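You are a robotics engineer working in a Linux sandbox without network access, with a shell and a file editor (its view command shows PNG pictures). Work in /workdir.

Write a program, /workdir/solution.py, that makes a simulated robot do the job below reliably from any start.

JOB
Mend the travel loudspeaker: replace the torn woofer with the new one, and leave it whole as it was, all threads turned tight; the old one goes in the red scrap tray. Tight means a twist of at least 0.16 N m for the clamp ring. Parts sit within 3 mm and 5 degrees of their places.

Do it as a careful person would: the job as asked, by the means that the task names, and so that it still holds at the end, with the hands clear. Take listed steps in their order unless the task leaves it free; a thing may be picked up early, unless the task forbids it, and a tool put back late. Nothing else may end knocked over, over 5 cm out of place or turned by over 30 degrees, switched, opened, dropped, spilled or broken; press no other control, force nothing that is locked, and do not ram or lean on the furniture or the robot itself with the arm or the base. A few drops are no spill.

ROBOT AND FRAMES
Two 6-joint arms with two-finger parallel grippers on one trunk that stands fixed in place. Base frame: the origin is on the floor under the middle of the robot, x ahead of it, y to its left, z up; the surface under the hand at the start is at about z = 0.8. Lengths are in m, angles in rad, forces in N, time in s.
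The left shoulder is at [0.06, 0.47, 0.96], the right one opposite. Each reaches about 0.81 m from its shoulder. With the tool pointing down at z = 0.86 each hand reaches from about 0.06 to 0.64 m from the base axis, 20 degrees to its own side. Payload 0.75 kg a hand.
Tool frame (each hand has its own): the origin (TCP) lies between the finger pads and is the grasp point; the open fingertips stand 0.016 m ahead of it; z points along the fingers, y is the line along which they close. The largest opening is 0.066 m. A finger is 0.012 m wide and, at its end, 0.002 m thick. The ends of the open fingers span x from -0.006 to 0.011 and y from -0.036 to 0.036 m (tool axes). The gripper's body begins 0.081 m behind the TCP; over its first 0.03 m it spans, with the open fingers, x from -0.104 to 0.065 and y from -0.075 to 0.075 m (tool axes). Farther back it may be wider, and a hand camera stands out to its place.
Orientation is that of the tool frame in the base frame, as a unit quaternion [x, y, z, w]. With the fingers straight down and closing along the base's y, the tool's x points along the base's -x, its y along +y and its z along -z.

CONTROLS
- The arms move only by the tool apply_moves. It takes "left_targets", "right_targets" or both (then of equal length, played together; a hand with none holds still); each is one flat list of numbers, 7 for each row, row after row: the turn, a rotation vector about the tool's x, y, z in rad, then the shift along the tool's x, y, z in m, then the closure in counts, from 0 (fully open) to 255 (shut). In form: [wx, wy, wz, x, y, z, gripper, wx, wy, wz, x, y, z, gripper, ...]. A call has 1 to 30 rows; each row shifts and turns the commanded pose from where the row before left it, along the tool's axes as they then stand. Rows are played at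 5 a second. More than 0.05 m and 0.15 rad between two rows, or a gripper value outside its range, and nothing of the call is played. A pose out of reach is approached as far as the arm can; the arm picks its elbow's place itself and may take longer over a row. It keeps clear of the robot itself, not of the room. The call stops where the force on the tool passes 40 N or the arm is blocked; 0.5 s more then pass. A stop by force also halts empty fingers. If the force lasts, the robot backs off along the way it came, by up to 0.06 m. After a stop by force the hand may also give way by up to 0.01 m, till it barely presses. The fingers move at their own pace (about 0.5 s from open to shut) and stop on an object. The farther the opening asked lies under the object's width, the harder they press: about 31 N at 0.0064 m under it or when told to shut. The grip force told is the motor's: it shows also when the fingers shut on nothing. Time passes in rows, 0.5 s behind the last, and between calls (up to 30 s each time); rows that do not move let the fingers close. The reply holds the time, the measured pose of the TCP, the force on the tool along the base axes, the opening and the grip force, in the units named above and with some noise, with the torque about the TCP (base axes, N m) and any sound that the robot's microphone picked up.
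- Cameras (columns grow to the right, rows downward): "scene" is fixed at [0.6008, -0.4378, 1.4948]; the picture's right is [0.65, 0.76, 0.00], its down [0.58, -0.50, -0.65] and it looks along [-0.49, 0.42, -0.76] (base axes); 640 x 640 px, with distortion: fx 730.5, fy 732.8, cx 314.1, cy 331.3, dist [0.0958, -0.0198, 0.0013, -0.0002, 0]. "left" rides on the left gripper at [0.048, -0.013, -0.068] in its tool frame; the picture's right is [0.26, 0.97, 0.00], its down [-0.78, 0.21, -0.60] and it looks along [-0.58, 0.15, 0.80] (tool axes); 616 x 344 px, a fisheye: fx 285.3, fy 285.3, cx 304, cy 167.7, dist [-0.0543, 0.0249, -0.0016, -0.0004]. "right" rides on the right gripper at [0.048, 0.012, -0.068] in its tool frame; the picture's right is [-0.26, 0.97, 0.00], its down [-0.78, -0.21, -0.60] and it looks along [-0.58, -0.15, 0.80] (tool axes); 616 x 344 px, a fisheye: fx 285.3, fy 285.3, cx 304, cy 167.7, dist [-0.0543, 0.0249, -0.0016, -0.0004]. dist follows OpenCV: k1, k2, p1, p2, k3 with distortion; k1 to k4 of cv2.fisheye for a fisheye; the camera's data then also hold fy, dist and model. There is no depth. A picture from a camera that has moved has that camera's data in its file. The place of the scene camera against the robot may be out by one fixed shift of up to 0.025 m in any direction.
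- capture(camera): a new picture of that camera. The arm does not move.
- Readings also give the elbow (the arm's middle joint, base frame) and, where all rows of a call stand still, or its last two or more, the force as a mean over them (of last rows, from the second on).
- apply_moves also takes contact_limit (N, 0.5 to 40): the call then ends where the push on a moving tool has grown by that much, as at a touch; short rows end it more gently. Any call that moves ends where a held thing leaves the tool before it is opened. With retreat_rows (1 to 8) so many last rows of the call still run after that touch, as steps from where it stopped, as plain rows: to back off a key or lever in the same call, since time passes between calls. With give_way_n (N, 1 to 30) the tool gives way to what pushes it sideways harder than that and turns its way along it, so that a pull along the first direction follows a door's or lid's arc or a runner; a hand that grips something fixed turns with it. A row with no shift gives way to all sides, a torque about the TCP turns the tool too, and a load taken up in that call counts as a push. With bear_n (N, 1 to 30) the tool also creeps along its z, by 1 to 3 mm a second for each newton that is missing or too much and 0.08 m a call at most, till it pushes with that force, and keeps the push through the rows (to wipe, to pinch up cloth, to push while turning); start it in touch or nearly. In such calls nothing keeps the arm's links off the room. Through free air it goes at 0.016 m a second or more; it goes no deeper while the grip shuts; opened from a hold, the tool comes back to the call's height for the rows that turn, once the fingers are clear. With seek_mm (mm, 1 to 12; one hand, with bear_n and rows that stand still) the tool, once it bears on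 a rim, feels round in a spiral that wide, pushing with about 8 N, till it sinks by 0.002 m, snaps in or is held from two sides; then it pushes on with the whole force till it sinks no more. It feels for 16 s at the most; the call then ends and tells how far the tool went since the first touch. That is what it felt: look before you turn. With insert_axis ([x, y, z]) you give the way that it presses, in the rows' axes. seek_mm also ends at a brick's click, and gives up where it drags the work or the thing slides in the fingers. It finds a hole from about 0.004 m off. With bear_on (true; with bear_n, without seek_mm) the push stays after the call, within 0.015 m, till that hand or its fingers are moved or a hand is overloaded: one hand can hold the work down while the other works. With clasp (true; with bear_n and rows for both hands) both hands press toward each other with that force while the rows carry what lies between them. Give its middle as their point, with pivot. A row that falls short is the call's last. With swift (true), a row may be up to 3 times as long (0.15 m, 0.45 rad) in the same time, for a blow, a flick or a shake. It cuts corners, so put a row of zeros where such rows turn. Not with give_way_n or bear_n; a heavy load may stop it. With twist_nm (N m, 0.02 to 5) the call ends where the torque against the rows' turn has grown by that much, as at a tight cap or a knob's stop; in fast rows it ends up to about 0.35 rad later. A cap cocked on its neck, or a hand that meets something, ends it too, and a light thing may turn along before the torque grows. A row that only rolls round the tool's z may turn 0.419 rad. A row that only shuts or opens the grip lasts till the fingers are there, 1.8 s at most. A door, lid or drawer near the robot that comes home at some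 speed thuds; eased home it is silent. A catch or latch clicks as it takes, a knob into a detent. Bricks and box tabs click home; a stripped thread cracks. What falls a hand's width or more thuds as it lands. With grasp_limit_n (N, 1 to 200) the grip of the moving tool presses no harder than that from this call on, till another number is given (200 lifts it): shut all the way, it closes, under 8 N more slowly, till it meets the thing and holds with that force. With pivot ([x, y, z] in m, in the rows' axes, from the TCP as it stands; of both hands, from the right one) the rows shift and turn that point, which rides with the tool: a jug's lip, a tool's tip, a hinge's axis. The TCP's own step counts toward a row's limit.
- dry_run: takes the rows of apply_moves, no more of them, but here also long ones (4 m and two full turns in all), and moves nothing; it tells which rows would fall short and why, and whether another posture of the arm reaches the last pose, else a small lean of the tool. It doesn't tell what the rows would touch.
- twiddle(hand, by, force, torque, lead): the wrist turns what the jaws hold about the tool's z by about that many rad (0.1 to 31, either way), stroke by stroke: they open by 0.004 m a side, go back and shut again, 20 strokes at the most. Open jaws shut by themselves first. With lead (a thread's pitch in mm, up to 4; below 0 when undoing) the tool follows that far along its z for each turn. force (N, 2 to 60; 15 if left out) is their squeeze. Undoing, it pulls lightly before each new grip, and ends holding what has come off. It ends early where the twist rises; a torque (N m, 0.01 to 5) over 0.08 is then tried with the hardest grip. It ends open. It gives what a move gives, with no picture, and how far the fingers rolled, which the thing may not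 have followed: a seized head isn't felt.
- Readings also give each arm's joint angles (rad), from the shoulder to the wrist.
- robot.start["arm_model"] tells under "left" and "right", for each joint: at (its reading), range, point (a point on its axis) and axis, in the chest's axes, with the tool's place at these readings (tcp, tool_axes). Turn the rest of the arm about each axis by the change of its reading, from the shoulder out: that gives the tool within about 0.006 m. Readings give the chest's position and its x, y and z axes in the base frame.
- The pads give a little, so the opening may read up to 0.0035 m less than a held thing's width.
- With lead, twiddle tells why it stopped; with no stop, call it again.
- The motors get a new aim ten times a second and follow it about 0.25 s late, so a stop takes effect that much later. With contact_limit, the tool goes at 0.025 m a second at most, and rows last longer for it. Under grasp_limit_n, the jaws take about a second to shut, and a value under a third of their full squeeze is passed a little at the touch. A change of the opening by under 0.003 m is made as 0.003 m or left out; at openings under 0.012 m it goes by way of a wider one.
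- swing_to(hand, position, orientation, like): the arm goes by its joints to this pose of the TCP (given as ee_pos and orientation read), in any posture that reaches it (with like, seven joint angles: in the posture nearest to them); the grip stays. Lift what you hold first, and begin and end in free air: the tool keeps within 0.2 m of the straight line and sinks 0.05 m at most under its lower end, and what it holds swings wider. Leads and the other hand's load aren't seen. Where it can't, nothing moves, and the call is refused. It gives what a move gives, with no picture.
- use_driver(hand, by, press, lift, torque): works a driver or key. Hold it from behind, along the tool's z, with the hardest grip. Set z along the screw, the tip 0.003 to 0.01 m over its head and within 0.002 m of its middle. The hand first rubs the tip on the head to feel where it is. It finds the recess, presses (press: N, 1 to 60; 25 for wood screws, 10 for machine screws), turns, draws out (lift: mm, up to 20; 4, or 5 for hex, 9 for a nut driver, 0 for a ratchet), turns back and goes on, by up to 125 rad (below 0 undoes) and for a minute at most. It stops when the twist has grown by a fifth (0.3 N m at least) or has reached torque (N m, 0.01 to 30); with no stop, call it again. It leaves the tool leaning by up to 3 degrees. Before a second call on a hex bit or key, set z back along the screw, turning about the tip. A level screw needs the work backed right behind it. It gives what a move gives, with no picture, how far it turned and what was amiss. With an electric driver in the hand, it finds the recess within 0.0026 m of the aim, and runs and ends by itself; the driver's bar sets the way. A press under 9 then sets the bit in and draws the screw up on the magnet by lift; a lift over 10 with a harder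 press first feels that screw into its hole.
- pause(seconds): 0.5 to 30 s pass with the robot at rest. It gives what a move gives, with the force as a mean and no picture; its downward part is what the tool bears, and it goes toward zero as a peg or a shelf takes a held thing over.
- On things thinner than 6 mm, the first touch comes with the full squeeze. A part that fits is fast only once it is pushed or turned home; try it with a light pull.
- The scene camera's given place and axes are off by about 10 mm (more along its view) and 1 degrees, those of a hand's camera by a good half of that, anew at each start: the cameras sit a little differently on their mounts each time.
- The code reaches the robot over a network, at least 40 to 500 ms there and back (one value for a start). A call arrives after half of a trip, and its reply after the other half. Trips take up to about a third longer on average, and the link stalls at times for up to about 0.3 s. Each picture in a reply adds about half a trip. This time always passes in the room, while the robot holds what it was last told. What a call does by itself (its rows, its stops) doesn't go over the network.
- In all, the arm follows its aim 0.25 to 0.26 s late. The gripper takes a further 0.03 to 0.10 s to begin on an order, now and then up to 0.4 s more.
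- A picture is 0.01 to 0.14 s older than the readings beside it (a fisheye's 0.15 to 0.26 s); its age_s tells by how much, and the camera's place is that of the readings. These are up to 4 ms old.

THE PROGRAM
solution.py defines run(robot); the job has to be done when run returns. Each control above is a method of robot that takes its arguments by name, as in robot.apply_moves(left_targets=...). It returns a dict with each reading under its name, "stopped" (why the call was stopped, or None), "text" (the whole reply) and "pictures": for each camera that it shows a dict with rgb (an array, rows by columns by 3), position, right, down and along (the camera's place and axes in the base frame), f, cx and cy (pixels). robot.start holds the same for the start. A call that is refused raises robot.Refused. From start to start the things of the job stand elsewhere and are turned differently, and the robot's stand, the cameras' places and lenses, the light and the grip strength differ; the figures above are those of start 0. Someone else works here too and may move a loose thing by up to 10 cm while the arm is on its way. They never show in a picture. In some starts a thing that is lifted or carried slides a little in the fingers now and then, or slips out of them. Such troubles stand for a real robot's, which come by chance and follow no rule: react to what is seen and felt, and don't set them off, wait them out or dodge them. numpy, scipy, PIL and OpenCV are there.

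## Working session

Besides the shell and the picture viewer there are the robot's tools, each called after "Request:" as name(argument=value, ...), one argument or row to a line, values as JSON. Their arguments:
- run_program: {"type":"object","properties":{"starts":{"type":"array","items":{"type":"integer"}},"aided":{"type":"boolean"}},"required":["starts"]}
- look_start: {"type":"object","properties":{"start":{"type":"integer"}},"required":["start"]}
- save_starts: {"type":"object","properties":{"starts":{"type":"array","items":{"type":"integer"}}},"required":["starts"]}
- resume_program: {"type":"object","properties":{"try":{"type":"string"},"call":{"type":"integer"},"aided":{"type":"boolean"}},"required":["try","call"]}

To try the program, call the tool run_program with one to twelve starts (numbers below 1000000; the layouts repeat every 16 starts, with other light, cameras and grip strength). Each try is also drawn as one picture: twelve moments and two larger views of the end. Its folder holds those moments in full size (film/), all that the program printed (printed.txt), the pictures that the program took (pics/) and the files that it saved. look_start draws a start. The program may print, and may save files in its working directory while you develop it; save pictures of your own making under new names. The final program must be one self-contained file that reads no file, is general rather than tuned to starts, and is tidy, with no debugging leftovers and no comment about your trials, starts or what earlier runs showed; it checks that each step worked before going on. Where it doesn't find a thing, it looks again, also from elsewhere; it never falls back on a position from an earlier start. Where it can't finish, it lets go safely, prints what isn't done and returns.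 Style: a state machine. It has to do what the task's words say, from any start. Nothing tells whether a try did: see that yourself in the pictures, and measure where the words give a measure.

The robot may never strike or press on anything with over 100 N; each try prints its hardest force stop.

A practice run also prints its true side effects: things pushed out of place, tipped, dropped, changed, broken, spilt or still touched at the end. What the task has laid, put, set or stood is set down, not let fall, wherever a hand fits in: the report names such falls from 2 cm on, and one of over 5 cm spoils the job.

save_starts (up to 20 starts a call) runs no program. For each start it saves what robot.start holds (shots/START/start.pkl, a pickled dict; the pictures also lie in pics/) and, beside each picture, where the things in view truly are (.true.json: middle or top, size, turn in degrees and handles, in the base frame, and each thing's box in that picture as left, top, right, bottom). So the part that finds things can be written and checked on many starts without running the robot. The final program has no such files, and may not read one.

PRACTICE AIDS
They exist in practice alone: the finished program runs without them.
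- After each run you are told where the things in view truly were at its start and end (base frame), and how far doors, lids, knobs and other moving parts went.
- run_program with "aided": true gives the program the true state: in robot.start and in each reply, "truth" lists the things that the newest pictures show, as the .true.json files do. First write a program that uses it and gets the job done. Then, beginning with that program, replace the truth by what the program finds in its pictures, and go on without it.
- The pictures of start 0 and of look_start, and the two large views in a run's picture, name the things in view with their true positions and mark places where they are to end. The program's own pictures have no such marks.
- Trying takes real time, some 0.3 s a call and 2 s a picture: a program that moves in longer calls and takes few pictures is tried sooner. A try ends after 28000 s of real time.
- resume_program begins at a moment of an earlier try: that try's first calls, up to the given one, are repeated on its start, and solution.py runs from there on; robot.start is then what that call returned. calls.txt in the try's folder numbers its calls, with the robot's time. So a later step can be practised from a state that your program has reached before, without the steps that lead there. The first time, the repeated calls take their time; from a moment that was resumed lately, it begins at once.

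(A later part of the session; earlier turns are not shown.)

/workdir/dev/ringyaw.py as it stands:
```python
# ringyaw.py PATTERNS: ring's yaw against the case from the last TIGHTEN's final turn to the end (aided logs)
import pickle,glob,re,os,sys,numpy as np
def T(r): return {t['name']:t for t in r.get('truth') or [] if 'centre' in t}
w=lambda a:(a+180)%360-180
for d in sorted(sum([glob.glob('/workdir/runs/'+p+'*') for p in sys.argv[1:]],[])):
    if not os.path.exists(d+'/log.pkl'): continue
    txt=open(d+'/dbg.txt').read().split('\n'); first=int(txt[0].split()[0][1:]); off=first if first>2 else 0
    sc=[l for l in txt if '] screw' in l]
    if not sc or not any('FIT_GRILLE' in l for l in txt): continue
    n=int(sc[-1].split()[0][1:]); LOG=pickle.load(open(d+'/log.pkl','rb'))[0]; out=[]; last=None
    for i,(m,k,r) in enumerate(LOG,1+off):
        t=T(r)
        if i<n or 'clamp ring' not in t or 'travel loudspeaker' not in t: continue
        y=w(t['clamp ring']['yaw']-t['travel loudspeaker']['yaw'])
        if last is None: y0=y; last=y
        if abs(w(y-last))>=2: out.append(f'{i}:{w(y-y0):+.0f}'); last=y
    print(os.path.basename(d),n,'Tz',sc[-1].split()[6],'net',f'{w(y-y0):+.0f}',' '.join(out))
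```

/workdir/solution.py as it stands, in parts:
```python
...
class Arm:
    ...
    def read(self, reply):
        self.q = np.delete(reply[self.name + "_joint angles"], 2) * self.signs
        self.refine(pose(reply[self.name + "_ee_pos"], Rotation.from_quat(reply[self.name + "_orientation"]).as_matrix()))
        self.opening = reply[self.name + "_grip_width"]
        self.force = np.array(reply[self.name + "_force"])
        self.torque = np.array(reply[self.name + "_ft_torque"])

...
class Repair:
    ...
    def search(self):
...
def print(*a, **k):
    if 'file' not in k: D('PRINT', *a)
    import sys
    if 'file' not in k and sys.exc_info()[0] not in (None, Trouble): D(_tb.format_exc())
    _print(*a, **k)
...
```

Request:
run_program(
  starts=[40,41,42,43,44,45,46,47,48,49,50,51],
  aided=true,
)

```text
start 40: the program ran to its end; ended at 643 s after 403 calls; force stops 0; side effects: none; picture: runs/086_start40/film.png
truly, at the start (base frame, m): travel loudspeaker middle [0.359, -0.045, 0.824], turned -19.0 degrees; new woofer middle [0.354, -0.183, 0.812], turned 61.0 degrees; clamp ring middle [0.33, -0.035, 0.851], turned -19.0 degrees; round grille middle [0.33, -0.035, 0.852], turned -19.0 degrees; torn woofer middle [0.33, -0.035, 0.843], turned -19.0 degrees; red scrap tray top [0.29, 0.19, 0.804], turned -87.0 degrees; scrap tray middle [0.29, 0.19, 0.812], turned -87.0 degrees; index card middle [0.54, 0.215, 0.801], turned 0.0 degrees; bottom cover middle [0.601, -0.05, 0.802], turned -88.0 degrees; screw tray middle [0.55, -0.355, 0.804], turned -90.0 degrees; fault note middle [0.61, 0.07, 0.802], turned -82.0 degrees; rubber stamp middle [0.645, 0.185, 0.833], turned -90.0 degrees
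truly, at the end (base frame, m): travel loudspeaker middle [0.357, -0.044, 0.824], turned -20.0 degrees; new woofer middle [0.329, -0.033, 0.843], turned 67.0 degrees; clamp ring middle [0.328, -0.033, 0.851], turned 80.0 degrees; round grille middle [0.328, -0.033, 0.852], turned -19.0 degrees; torn woofer middle [0.293, 0.187, 0.816], turned -120.0 degrees; red scrap tray top [0.29, 0.19, 0.804], turned -87.0 degrees; screw tray middle [0.55, -0.355, 0.804], turned -90.0 degrees; battery link middle [0.574, -0.389, 0.804], turned -82.0 degrees; scrap tray middle [0.29, 0.19, 0.812], turned -87.0 degrees; laptop middle [0.613, -0.65, 0.813], turned -90.0 degrees; laptop lid middle [0.611, -0.65, 0.802], turned to -0.0 degrees (shut 0.0, open 125.0); right-channel speaker middle [0.652, -0.342, 0.805], turned -90.0 degrees; index card middle [0.54, 0.215, 0.801], turned 0.0 degrees; port board middle [0.682, -0.492, 0.817], turned -90.0 degrees; left-channel speaker middle [0.634, -0.703, 0.825], turned -59.0 degrees
truly, parts that move: laptop lid turns from 0 (shut) to 125 (open) degrees: -0 at the start, -0 to -0 on the way, -0 at the end; glue drying box power key slides from 0 (shut) to 2 (open) mm: -0 at the start, -0 to -0 on the way, -0 at the end
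The loudspeaker is mended.

start 41: the program ran to its end; ended at 742 s after 456 calls; force stops 0; side effects: none; picture: runs/086_start41/film.png
truly, at the start (base frame, m): travel loudspeaker middle [0.503, 0.066, 0.824], turned -94.0 degrees; new woofer middle [0.41, -0.142, 0.812], turned 23.0 degrees; clamp ring middle [0.505, 0.097, 0.851], turned -94.0 degrees; round grille middle [0.505, 0.097, 0.852], turned -94.0 degrees; torn woofer middle [0.505, 0.097, 0.843], turned -94.0 degrees; red scrap tray top [0.39, 0.19, 0.804], turned -87.0 degrees; scrap tray middle [0.39, 0.19, 0.812], turned -87.0 degrees; bottom cover middle [0.701, -0.05, 0.802], turned -88.0 degrees
truly, at the end (base frame, m): travel loudspeaker middle [0.487, 0.081, 0.824], turned -94.0 degrees; new woofer middle [0.489, 0.113, 0.843], turned 61.0 degrees; clamp ring middle [0.489, 0.112, 0.851], turned 40.0 degrees; round grille middle [0.489, 0.112, 0.852], turned -93.0 degrees; torn woofer middle [0.391, 0.188, 0.816], turned -90.0 degrees; red scrap tray top [0.39, 0.19, 0.804], turned -87.0 degrees; scrap tray middle [0.39, 0.19, 0.812], turned -87.0 degrees; screw tray middle [0.65, -0.355, 0.804], turned -90.0 degrees; battery link middle [0.674, -0.389, 0.804], turned -82.0 degrees; laptop middle [0.713, -0.65, 0.813], turned -90.0 degrees
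truly, parts that move: glue drying box power key slides from 0 (shut) to 2 (open) mm: -0 at the start, -0 to -0 on the way, -0 at the end
The loudspeaker is mended.

start 42: the program ran to its end; ended at 689 s after 414 calls; force stops 0; side effects: none; picture: runs/086_start42/film.png
truly, at the start (base frame, m): travel loudspeaker middle [0.297, -0.164, 0.824], turned -97.0 degrees; new woofer middle [0.456, -0.228, 0.812], turned 34.0 degrees; clamp ring middle [0.3, -0.133, 0.851], turned -97.0 degrees; round grille middle [0.3, -0.133, 0.852], turned -97.0 degrees; torn woofer middle [0.3, -0.133, 0.843], turned -97.0 degrees; red scrap tray top [0.427, -0.083, 0.804], turned 130.0 degrees; scrap tray middle [0.427, -0.083, 0.812], turned 130.0 degrees; index card middle [0.59, 0.065, 0.801], turned 0.0 degrees; screw tray middle [0.6, -0.505, 0.804], turned -90.0 degrees; battery link middle [0.624, -0.539, 0.804], turned -82.0 degrees; fault note middle [0.66, -0.08, 0.802], turned -82.0 degrees; rubber stamp middle [0.695, 0.035, 0.833], turned -90.0 degrees; bottom cover middle [0.651, -0.2, 0.802], turned -88.0 degrees; right-channel speaker middle [0.702, -0.492, 0.805], turned -90.0 degrees
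truly, at the end (base frame, m): travel loudspeaker middle [0.295, -0.164, 0.824], turned -97.0 degrees; new woofer middle [0.299, -0.133, 0.843], turned 57.0 degrees; clamp ring middle [0.299, -0.133, 0.851], turned -110.0 degrees; round grille middle [0.299, -0.133, 0.852], turned -96.0 degrees; torn woofer middle [0.429, -0.082, 0.816], turned -90.0 degrees; red scrap tray top [0.428, -0.082, 0.804], turned 130.0 degrees; screw tray middle [0.6, -0.505, 0.804], turned -90.0 degrees; battery link middle [0.624, -0.539, 0.804], turned -82.0 degrees; right-channel speaker middle [0.702, -0.492, 0.805], turned -90.0 degrees
truly, parts that move: glue drying box power key slides from 0 (shut) to 2 (open) mm: -0 at the start, -0 to -0 on the way, -0 at the end
The loudspeaker is mended.

start 43: the program ran to its end; ended at 578 s after 385 calls; force stops 0; side effects: none; picture: runs/086_start43/film.png
truly, at the start (base frame, m): travel loudspeaker middle [0.324, 0.084, 0.824], turned -91.0 degrees; new woofer middle [0.441, 0.09, 0.812], turned 146.0 degrees; clamp ring middle [0.324, 0.115, 0.851], turned -91.0 degrees; round grille middle [0.324, 0.115, 0.852], turned -91.0 degrees; torn woofer middle [0.324, 0.115, 0.843], turned -91.0 degrees; red scrap tray top [0.34, 0.24, 0.804], turned -87.0 degrees; scrap tray middle [0.34, 0.24, 0.812], turned -87.0 degrees; bottom cover middle [0.651, 0.0, 0.802], turned -88.0 degrees
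truly, at the end (base frame, m): travel loudspeaker middle [0.321, 0.086, 0.824], turned -95.0 degrees; new woofer middle [0.324, 0.117, 0.843], turned 147.0 degrees; clamp ring middle [0.324, 0.117, 0.851], turned 7.0 degrees; round grille middle [0.324, 0.117, 0.852], turned -94.0 degrees; torn woofer middle [0.343, 0.238, 0.816], turned -60.0 degrees; red scrap tray top [0.34, 0.24, 0.804], turned -87.0 degrees; scrap tray middle [0.34, 0.24, 0.812], turned -87.0 degrees; laptop middle [0.663, -0.6, 0.813], turned -90.0 degrees; screw tray middle [0.6, -0.305, 0.804], turned -90.0 degrees; battery link middle [0.624, -0.339, 0.804], turned -82.0 degrees; index card middle [0.59, 0.265, 0.801], turned 0.0 degrees; board screw middle [0.614, -0.278, 0.805], turned -50.0 degrees; laptop lid middle [0.661, -0.6, 0.802], turned to -0.0 degrees (shut 0.0, open 125.0); board screw middle [0.63, -0.282, 0.805], turned 30.0 degrees; board screw middle [0.63, -0.263, 0.805], turned -10.0 degrees; left-channel speaker middle [0.684, -0.653, 0.825], turned -59.0 degrees
truly, parts that move: laptop lid turns from 0 (shut) to 125 (open) degrees: -0 at the start, -0 to -0 on the way, -0 at the end; glue drying box power key slides from 0 (shut) to 2 (open) mm: -0 at the start, -0 to -0 on the way, -0 at the end
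The loudspeaker is mended.

start 44: the program ran to its end; ended at 638 s after 414 calls; force stops 0; side effects: none; picture: runs/086_start44/film.png
truly, at the start (base frame, m): travel loudspeaker middle [0.349, -0.016, 0.824], turned -83.0 degrees; new woofer middle [0.248, 0.019, 0.812], turned 157.0 degrees; clamp ring middle [0.345, 0.015, 0.851], turned -83.0 degrees; round grille middle [0.345, 0.015, 0.852], turned -83.0 degrees; torn woofer middle [0.345, 0.015, 0.843], turned -83.0 degrees; red scrap tray top [0.34, 0.14, 0.804], turned -87.0 degrees; scrap tray middle [0.34, 0.14, 0.812], turned -87.0 degrees; index card middle [0.59, 0.165, 0.801], turned 0.0 degrees; fault note middle [0.66, 0.02, 0.802], turned -82.0 degrees; rubber stamp middle [0.695, 0.135, 0.833], turned -90.0 degrees; bottom cover middle [0.651, -0.1, 0.802], turned -88.0 degrees
truly, at the end (base frame, m): travel loudspeaker middle [0.348, -0.016, 0.824], turned -83.0 degrees; new woofer middle [0.344, 0.016, 0.843], turned 104.0 degrees; clamp ring middle [0.344, 0.015, 0.851], turned 4.0 degrees; round grille middle [0.344, 0.015, 0.852], turned -84.0 degrees; torn woofer middle [0.341, 0.138, 0.816], turned -60.0 degrees; red scrap tray top [0.341, 0.139, 0.804], turned -87.0 degrees; screw tray middle [0.6, -0.405, 0.804], turned -90.0 degrees; battery link middle [0.624, -0.439, 0.804], turned -82.0 degrees; scrap tray middle [0.341, 0.139, 0.812], turned -87.0 degrees; right-channel speaker middle [0.702, -0.392, 0.805], turned -90.0 degrees; laptop middle [0.663, -0.7, 0.813], turned -90.0 degrees; port board middle [0.732, -0.542, 0.817], turned -90.0 degrees
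truly, parts that move: glue drying box power key slides from 0 (shut) to 2 (open) mm: -0 at the start, -0 to -0 on the way, -0 at the end
The loudspeaker is mended.

start 45: the program ran to its end; ended at 849 s after 428 calls; force stops 0; side effects: none; picture: runs/086_start45/film.png
truly, at the start (base frame, m): travel loudspeaker middle [0.495, -0.091, 0.824], turned -46.0 degrees; new woofer middle [0.378, -0.041, 0.812], turned 29.0 degrees; clamp ring middle [0.474, -0.068, 0.851], turned -46.0 degrees; round grille middle [0.474, -0.068, 0.852], turned -46.0 degrees; torn woofer middle [0.474, -0.068, 0.843], turned -46.0 degrees; red scrap tray top [0.475, 0.15, 0.804], turned 71.0 degrees; scrap tray middle [0.475, 0.15, 0.812], turned 71.0 degrees; index card middle [0.69, 0.215, 0.801], turned 0.0 degrees
truly, at the end (base frame, m): travel loudspeaker middle [0.486, -0.1, 0.824], turned -43.0 degrees; new woofer middle [0.464, -0.079, 0.843], turned -20.0 degrees; clamp ring middle [0.464, -0.078, 0.851], turned 21.0 degrees; round grille middle [0.464, -0.078, 0.852], turned -43.0 degrees; torn woofer middle [0.476, 0.149, 0.816], turned 30.0 degrees; red scrap tray top [0.476, 0.15, 0.804], turned 71.0 degrees; scrap tray middle [0.476, 0.15, 0.812], turned 71.0 degrees; screw tray middle [0.7, -0.355, 0.804], turned -90.0 degrees
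The loudspeaker is mended.

start 46: the program ran to its end; ended at 789 s after 471 calls; force stops 0; side effects: none; picture: runs/086_start46/film.png
truly, at the start (base frame, m): travel loudspeaker middle [0.432, 0.021, 0.824], turned -139.0 degrees; new woofer middle [0.494, -0.106, 0.812], turned -63.0 degrees; clamp ring middle [0.456, 0.042, 0.851], turned -139.0 degrees; round grille middle [0.456, 0.042, 0.852], turned -139.0 degrees; torn woofer middle [0.456, 0.042, 0.843], turned -139.0 degrees; red scrap tray top [0.39, 0.24, 0.804], turned -87.0 degrees; scrap tray middle [0.39, 0.24, 0.812], turned -87.0 degrees; screw tray middle [0.65, -0.305, 0.804], turned -90.0 degrees; bottom cover middle [0.701, 0.0, 0.802], turned -88.0 degrees
truly, at the end (base frame, m): travel loudspeaker middle [0.42, 0.037, 0.824], turned -136.0 degrees; new woofer middle [0.443, 0.059, 0.843], turned -88.0 degrees; clamp ring middle [0.443, 0.059, 0.851], turned 118.0 degrees; round grille middle [0.443, 0.059, 0.852], turned -136.0 degrees; torn woofer middle [0.391, 0.238, 0.816], turned -28.0 degrees; red scrap tray top [0.391, 0.24, 0.804], turned -87.0 degrees; scrap tray middle [0.391, 0.24, 0.812], turned -87.0 degrees; screw tray middle [0.65, -0.305, 0.804], turned -90.0 degrees; battery link middle [0.674, -0.339, 0.804], turned -82.0 degrees; index card middle [0.64, 0.265, 0.801], turned 0.0 degrees; laptop middle [0.713, -0.6, 0.813], turned -90.0 degrees; board screw middle [0.664, -0.278, 0.805], turned -50.0 degrees
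truly, parts that move: glue drying box power key slides from 0 (shut) to 2 (open) mm: -0 at the start, -0 to -0 on the way, -0 at the end
The loudspeaker is mended.

start 47: the program ran to its end; ended at 743 s after 421 calls; force stops 0; side effects: none; picture: runs/086_start47/film.png
truly, at the start (base frame, m): travel loudspeaker middle [0.357, -0.253, 0.824], turned -103.0 degrees; new woofer middle [0.253, -0.205, 0.812], turned 77.0 degrees; clamp ring middle [0.364, -0.223, 0.851], turned -103.0 degrees; round grille middle [0.364, -0.223, 0.852], turned -103.0 degrees; torn woofer middle [0.364, -0.223, 0.843], turned -103.0 degrees; red scrap tray top [0.335, 0.01, 0.804], turned -33.0 degrees; scrap tray middle [0.335, 0.01, 0.812], turned -33.0 degrees; index card middle [0.54, 0.115, 0.801], turned 0.0 degrees; screw tray middle [0.55, -0.455, 0.804], turned -90.0 degrees; fault note middle [0.61, -0.03, 0.802], turned -82.0 degrees; bottom cover middle [0.601, -0.15, 0.802], turned -88.0 degrees; battery link middle [0.574, -0.489, 0.804], turned -82.0 degrees; rubber stamp middle [0.645, 0.085, 0.833], turned -90.0 degrees
truly, at the end (base frame, m): travel loudspeaker middle [0.354, -0.249, 0.824], turned -102.0 degrees; new woofer middle [0.36, -0.219, 0.843], turned 73.0 degrees; clamp ring middle [0.36, -0.219, 0.851], turned -24.0 degrees; round grille middle [0.36, -0.219, 0.852], turned -102.0 degrees; torn woofer middle [0.336, 0.012, 0.816], turned -89.0 degrees; red scrap tray top [0.335, 0.01, 0.804], turned -33.0 degrees; screw tray middle [0.55, -0.455, 0.804], turned -90.0 degrees; battery link middle [0.574, -0.489, 0.804], turned -82.0 degrees; right-channel speaker middle [0.652, -0.442, 0.805], turned -90.0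 degrees; port board middle [0.682, -0.592, 0.817], turned -90.0 degrees; laptop middle [0.613, -0.75, 0.813], turned -90.0 degrees
truly, parts that move: laptop lid turns from 0 (shut) to 125 (open) degrees: -0 at the start, -0 to -0 on the way, -0 at the end; glue drying box power key slides from 0 (shut) to 2 (open) mm: -0 at the start, -0 to -0 on the way, -0 at the end
The loudspeaker is mended.

start 48: the program ran to its end; ended at 710 s after 405 calls; force stops 0; side effects: none; picture: runs/086_start48/film.png
truly, at the start (base frame, m): travel loudspeaker middle [0.365, -0.234, 0.824], turned -85.0 degrees; new woofer middle [0.265, -0.139, 0.812], turned -158.0 degrees; clamp ring middle [0.362, -0.203, 0.851], turned -85.0 degrees; round grille middle [0.362, -0.203, 0.852], turned -85.0 degrees; torn woofer middle [0.362, -0.203, 0.843], turned -85.0 degrees; red scrap tray top [0.319, 0.005, 0.804], turned -20.0 degrees; screw tray middle [0.55, -0.455, 0.804], turned -90.0 degrees; battery link middle [0.574, -0.489, 0.804], turned -82.0 degrees; right-channel speaker middle [0.652, -0.442, 0.805], turned -90.0 degrees; bottom cover middle [0.601, -0.15, 0.802], turned -88.0 degrees; scrap tray middle [0.319, 0.005, 0.812], turned -20.0 degrees
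truly, at the end (base frame, m): travel loudspeaker middle [0.348, -0.211, 0.824], turned -88.0 degrees; new woofer middle [0.348, -0.18, 0.843], turned 175.0 degrees; clamp ring middle [0.347, -0.18, 0.851], turned -63.0 degrees; round grille middle [0.347, -0.18, 0.852], turned -88.0 degrees; torn woofer middle [0.314, 0.01, 0.816], turned -60.0 degrees; red scrap tray top [0.313, 0.008, 0.804], turned -20.0 degrees; screw tray middle [0.55, -0.455, 0.804], turned -90.0 degrees; battery link middle [0.574, -0.489, 0.804], turned -82.0 degrees; right-channel speaker middle [0.652, -0.442, 0.805], turned -90.0 degrees; port board middle [0.682, -0.592, 0.817], turned -90.0 degrees; laptop middle [0.613, -0.75, 0.813], turned -90.0 degrees
truly, parts that move: glue drying box power key slides from 0 (shut) to 2 (open) mm: -0 at the start, -0 to -0 on the way, -0 at the end
The loudspeaker is mended.

start 49: the program ran to its end; ended at 663 s after 408 calls; force stops 0; side effects: none; picture: runs/086_start49/film.png
truly, at the start (base frame, m): travel loudspeaker middle [0.316, -0.037, 0.824], turned -57.0 degrees; new woofer middle [0.266, -0.24, 0.812], turned 141.0 degrees; clamp ring middle [0.299, -0.011, 0.851], turned -57.0 degrees; round grille middle [0.299, -0.011, 0.852], turned -57.0 degrees; torn woofer middle [0.299, -0.011, 0.843], turned -57.0 degrees; red scrap tray top [0.29, 0.14, 0.804], turned -87.0 degrees; scrap tray middle [0.29, 0.14, 0.812], turned -87.0 degrees; bottom cover middle [0.601, -0.1, 0.802], turned -88.0 degrees; screw tray middle [0.55, -0.405, 0.804], turned -90.0 degrees; fault note middle [0.61, 0.02, 0.802], turned -82.0 degrees; battery link middle [0.574, -0.439, 0.804], turned -82.0 degrees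; index card middle [0.54, 0.165, 0.801], turned 0.0 degrees; right-channel speaker middle [0.652, -0.392, 0.805], turned -90.0 degrees
truly, at the end (base frame, m): travel loudspeaker middle [0.314, -0.039, 0.824], turned -60.0 degrees; new woofer middle [0.299, -0.012, 0.843], turned 143.0 degrees; clamp ring middle [0.298, -0.012, 0.851], turned 19.0 degrees; round grille middle [0.298, -0.012, 0.852], turned -60.0 degrees; torn woofer middle [0.293, 0.138, 0.816], turned -60.0 degrees; red scrap tray top [0.29, 0.139, 0.804], turned -87.0 degrees; screw tray middle [0.55, -0.405, 0.804], turned -90.0 degrees; battery link middle [0.574, -0.439, 0.804], turned -82.0 degrees; right-channel speaker middle [0.652, -0.392, 0.805], turned -90.0 degrees; laptop middle [0.613, -0.7, 0.813], turned -90.0 degrees; port board middle [0.682, -0.542, 0.817], turned -90.0 degrees; scrap tray middle [0.29, 0.139, 0.812], turned -87.0 degrees; laptop lid middle [0.611, -0.7, 0.802], turned to -0.0 degrees (shut 0.0, open 125.0); index card middle [0.54, 0.165, 0.801], turned 0.0 degrees
truly, parts that move: laptop lid turns from 0 (shut) to 125 (open) degrees: -0 at the start, -0 to -0 on the way, -0 at the end
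The loudspeaker is mended.

start 50: the program ran to its end; ended at 818 s after 411 calls; force stops 0; side effects: none; picture: runs/086_start50/film.png
truly, at the start (base frame, m): travel loudspeaker middle [0.403, -0.09, 0.824], turned -89.0 degrees; new woofer middle [0.324, -0.034, 0.812], turned -145.0 degrees; clamp ring middle [0.403, -0.059, 0.851], turned -89.0 degrees; round grille middle [0.403, -0.059, 0.852], turned -89.0 degrees; torn woofer middle [0.403, -0.059, 0.843], turned -89.0 degrees; red scrap tray top [0.32, 0.127, 0.804], turned 135.0 degrees; scrap tray middle [0.32, 0.127, 0.812], turned 135.0 degrees; screw tray middle [0.6, -0.355, 0.804], turned -90.0 degrees; battery link middle [0.624, -0.389, 0.804], turned -82.0 degrees; index card middle [0.59, 0.215, 0.801], turned 0.0 degrees; right-channel speaker middle [0.702, -0.342, 0.805], turned -90.0 degrees; bottom cover middle [0.651, -0.05, 0.802], turned -88.0 degrees; fault note middle [0.66, 0.07, 0.802], turned -82.0 degrees; rubber stamp middle [0.695, 0.185, 0.833], turned -90.0 degrees; star driver middle [0.825, -0.295, 0.872], turned -90.0 degrees
truly, at the end (base frame, m): travel loudspeaker middle [0.399, -0.089, 0.824], turned -95.0 degrees; new woofer middle [0.402, -0.058, 0.843], turned -148.0 degrees; clamp ring middle [0.401, -0.058, 0.851], turned 17.0 degrees; round grille middle [0.401, -0.058, 0.852], turned -94.0 degrees; torn woofer middle [0.321, 0.123, 0.816], turned 29.0 degrees; red scrap tray top [0.32, 0.127, 0.804], turned 135.0 degrees; screw tray middle [0.6, -0.355, 0.804], turned -90.0 degrees; battery link middle [0.624, -0.389, 0.804], turned -82.0 degrees; laptop middle [0.663, -0.65, 0.813], turned -90.0 degrees; scrap tray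 middle [0.32, 0.127, 0.812], turned 135.0 degrees; index card middle [0.59, 0.215, 0.801], turned 0.0 degrees; laptop lid middle [0.661, -0.65, 0.802], turned to -0.0 degrees (shut 0.0, open 125.0); right-channel speaker middle [0.702, -0.342, 0.805], turned -90.0 degrees; port board middle [0.732, -0.492, 0.817], turned -90.0 degrees
truly, parts that move: laptop lid turns from 0 (shut) to 125 (open) degrees: -0 at the start, -0 to -0 on the way, -0 at the end; glue drying box power key slides from 0 (shut) to 2 (open) mm: -0 at the start, -0 to -0 on the way, -0 at the end
The loudspeaker is mended.

start 51: the program ran to its end; ended at 602 s after 391 calls; force stops 0; side effects: none; picture: runs/086_start51/film.png
truly, at the start (base frame, m): travel loudspeaker middle [0.392, 0.09, 0.824], turned -43.0 degrees; new woofer middle [0.422, -0.028, 0.812], turned -83.0 degrees; clamp ring middle [0.369, 0.111, 0.851], turned -43.0 degrees; round grille middle [0.369, 0.111, 0.852], turned -43.0 degrees; torn woofer middle [0.369, 0.111, 0.843], turned -43.0 degrees; red scrap tray top [0.34, 0.24, 0.804], turned -87.0 degrees; scrap tray middle [0.34, 0.24, 0.812], turned -87.0 degrees; index card middle [0.59, 0.265, 0.801], turned 0.0 degrees; rubber stamp middle [0.695, 0.235, 0.833], turned -90.0 degrees; fault note middle [0.66, 0.12, 0.802], turned -82.0 degrees
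truly, at the end (base frame, m): travel loudspeaker middle [0.39, 0.089, 0.824], turned -46.0 degrees; new woofer middle [0.369, 0.11, 0.843], turned -3.0 degrees; clamp ring middle [0.368, 0.111, 0.851], turned 55.0 degrees; round grille middle [0.368, 0.111, 0.852], turned -46.0 degrees; torn woofer middle [0.342, 0.238, 0.816], turned -31.0 degrees; red scrap tray top [0.34, 0.24, 0.804], turned -87.0 degrees; scrap tray middle [0.34, 0.24, 0.812], turned -87.0 degrees; screw tray middle [0.6, -0.305, 0.804], turned -90.0 degrees; battery link middle [0.624, -0.339, 0.804], turned -82.0 degrees; laptop middle [0.663, -0.6, 0.813], turned -90.0 degrees; index card middle [0.59, 0.265, 0.801], turned 0.0 degrees; board screw middle [0.614, -0.278, 0.805], turned -50.0 degrees; board screw middle [0.63, -0.282, 0.805], turned 30.0 degrees; board screw middle [0.614, -0.259, 0.805], turned -90.0 degrees; laptop lid middle [0.661, -0.6, 0.802], turned to -0.0 degrees (shut 0.0, open 125.0); board screw middle [0.63, -0.263, 0.805], turned -10.0 degrees
truly, parts that move: laptop lid turns from 0 (shut) to 125 (open) degrees: -0 at the start, -0 to -0 on the way, -0 at the end; glue drying box power key slides from 0 (shut) to 2 (open) mm: -0 at the start, -0 to -0 on the way, -0 at the end
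The loudspeaker is mended.
```

```bash
cd /workdir; python3 dev/kicks.py 086 | cut -c1-400; python3 dev/ringyaw.py 086 | cut -c1-200
```

```text
('new', 'close') 0 / 60 
('new', 'free') 0 / 315 
('new', 'open1cornersoft') 0 / 60 
('new', 'open2') 0 / 72 
('new', 'push') 0 / 126 
('new', 'squeeze') 0 / 60 
('new', 'turn') 0 / 176 
('new', 'weaken') 0 / 60 
('tor', 'close') 0 / 48 
('tor', 'free') 0 / 197 
('tor', 'open1cornersoft') 0 / 36 
('tor', 'open2') 0 / 36 
('tor', 'push') 0 / 96 
('tor', 'squeeze') 0 / 48 
('tor', 'turn') 0 / 144 
('tor', 'weaken') 0 / 36 
086_start40 344 Tz 0.46 net +0 
086_start41 390 Tz 0.27 net +0 
086_start42 345 Tz 0.28 net +0 
086_start43 326 Tz 0.37 net +0 
086_start44 357 Tz 0.27 net +0 
086_start45 367 Tz 0.33 net +0 
086_start46 393 Tz 0.29 net +0 
086_start47 350 Tz 0.27 net +1 351:+2
086_start48 348 Tz 0.35 net +0 
086_start49 347 Tz 0.38 net +0 
086_start50 350 Tz 0.38 net +0 
086_start51 338 Tz 0.49 net +0 
```

```bash
cd /workdir && ls && ls dev dev/src && cat dev/build.sh && diff -r dev/src dev/src_v086 && echo same
```

```text
__pycache__
dev
pics
runs
shots
solution.py
start0
dev:
bench.py
brief.sh
build.sh
calls.py
cam.py
casefit.py
ck.py
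cycles.py
e1.py
e10.py
e11.py
e12.py
e13.py
e14.py
e15.py
e16.py
e17.py
e18.py
e19.py
e2.py
e20.py
e21.py
e22.py
e23.py
e24.py
e25.py
e26.py
e3.py
e30.py
e31.py
e32.py
e33.py
e34.py
e35.py
e36.py
e37.py
e38.py
e39.py
e4.py
e40.py
e41.py
e42.py
e44.py
e45.py
e46.py
e5.py
e6.py
e7.py
e8.py
e9.py
ed.py
ev.sh
exp_common.py
fake.py
finger.pkl
fingerba.py
footer.py
handeye.py
jointfit.py
joints.py
kicks.py
lab.py
lib0.py
mkset.py
mont.py
pic.py
raw43.py
rb.sh
rep.py
replay.py
ring_common.py
ringyaw.py
show.sh
slips.py
src
src_v068
src_v086
src_v1
standups.py
sum.sh
tr.py
tset.py

dev/src:
00_head.py
10_geometry.py
20_vision.py
30_things.py
35_strays.py
40_arm.py
45_space.py
50_cell.py
60_hands.py
70_repair.py
#!/bin/bash
# build.sh -> final (no footer);  build.sh dbg -> with footer;  build.sh dev/eN.py -> experiment + footer;  CK=file.pkl embeds a checkpoint
cd /workdir
if [ -z "$1" ]; then cat dev/src/*.py > solution.py
elif [ "$1" = dbg ]; then cat dev/src/*.py dev/footer.py > solution.py
else cat dev/src/*.py "$@" dev/footer.py > solution.py; fi
if [ -n "$CK" ]; then echo "_STATE = '$(base64 -w0 $CK)'" >> solution.py; fi
python3 -m py_compile solution.py
python3 - <<'P'
import ast,collections
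c=collections.Counter(n.name for n in ast.parse(open('/workdir/solution.py').read()).body if isinstance(n,(ast.FunctionDef,ast.ClassDef)))
d=[k for k,v in c.items() if v>1 and k not in('run','identify')]
if d: print('DUPLICATE NAMES',d)
P
same
```

```bash
cd /workdir && dev/build.sh && wc solution.py && (python3 -m pyflakes solution.py 2>&1 | head) ; python3 - <<'P'
import ast,re,collections
src=open('/workdir/solution.py').read()
t=ast.parse(src)
names=collections.Counter(re.findall(r'[A-Za-z_][A-Za-z_0-9]*',src))
defs=[]
for n in ast.walk(t):
    if isinstance(n,(ast.FunctionDef,ast.ClassDef)): defs.append(n.name)
for n in t.body:
    if isinstance(n,ast.Assign):
        for x in n.targets:
            for y in ast.walk(x):
                if isinstance(y,ast.Name): defs.append(y.id)
    if isinstance(n,(ast.Import,ast.ImportFrom)):
        for a in n.names: defs.append((a.asname or a.name).split('.')[0])
print('unused',[d for d in defs if names[d]<2])
print('long',[(i+1,len(l)) for i,l in enumerate(src.split('\n')) if len(l)>120])
print([ (i+1,l) for i,l in enumerate(src.split('\n')) if re.search(r'truth|debug|dbg|trial|\bstart \d|open\(|pickle|TODO|earlier run',l)])
# unused locals
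for f in ast.walk(t):
    if isinstance(f,ast.FunctionDef):
        st=collections.Counter();ld=collections.Counter()
        for y in ast.walk(f):
            if isinstance(y,ast.Name):
                (st if isinstance(y.ctx,ast.Store) else ld)[y.id]+=1
        u=[k for k in st if k not in ld and k!='_']
        a=[x.arg for x in f.args.args if x.arg not in ld and x.arg!='self']
        if u or a: print(f.name,u,a)
P
```

```text
  2490  13970 117669 solution.py
python3.13: No module named pyflakes
unused ['search', 'stand_up', 'slide_back', 'pull_grille', 'seat_ring', 'tighten', 'fit_grille', 'press_grille']
long [(260, 126), (342, 121), (740, 124), (748, 129), (751, 125), (760, 135), (763, 127), (776, 129), (842, 123), (854, 122), (890, 123), (904, 126), (922, 121), (982, 122), (1044, 129), (1230, 126), (1301, 121), (1428, 122), (1458, 121), (1461, 121), (1465, 125), (1577, 127), (1742, 127), (2014, 124), (2049, 125), (2112, 123), (2161, 131), (2167, 121), (2171, 121), (2331, 131), (2332, 121), (2455, 122)]
[]
new_outline [] ['frame']
```

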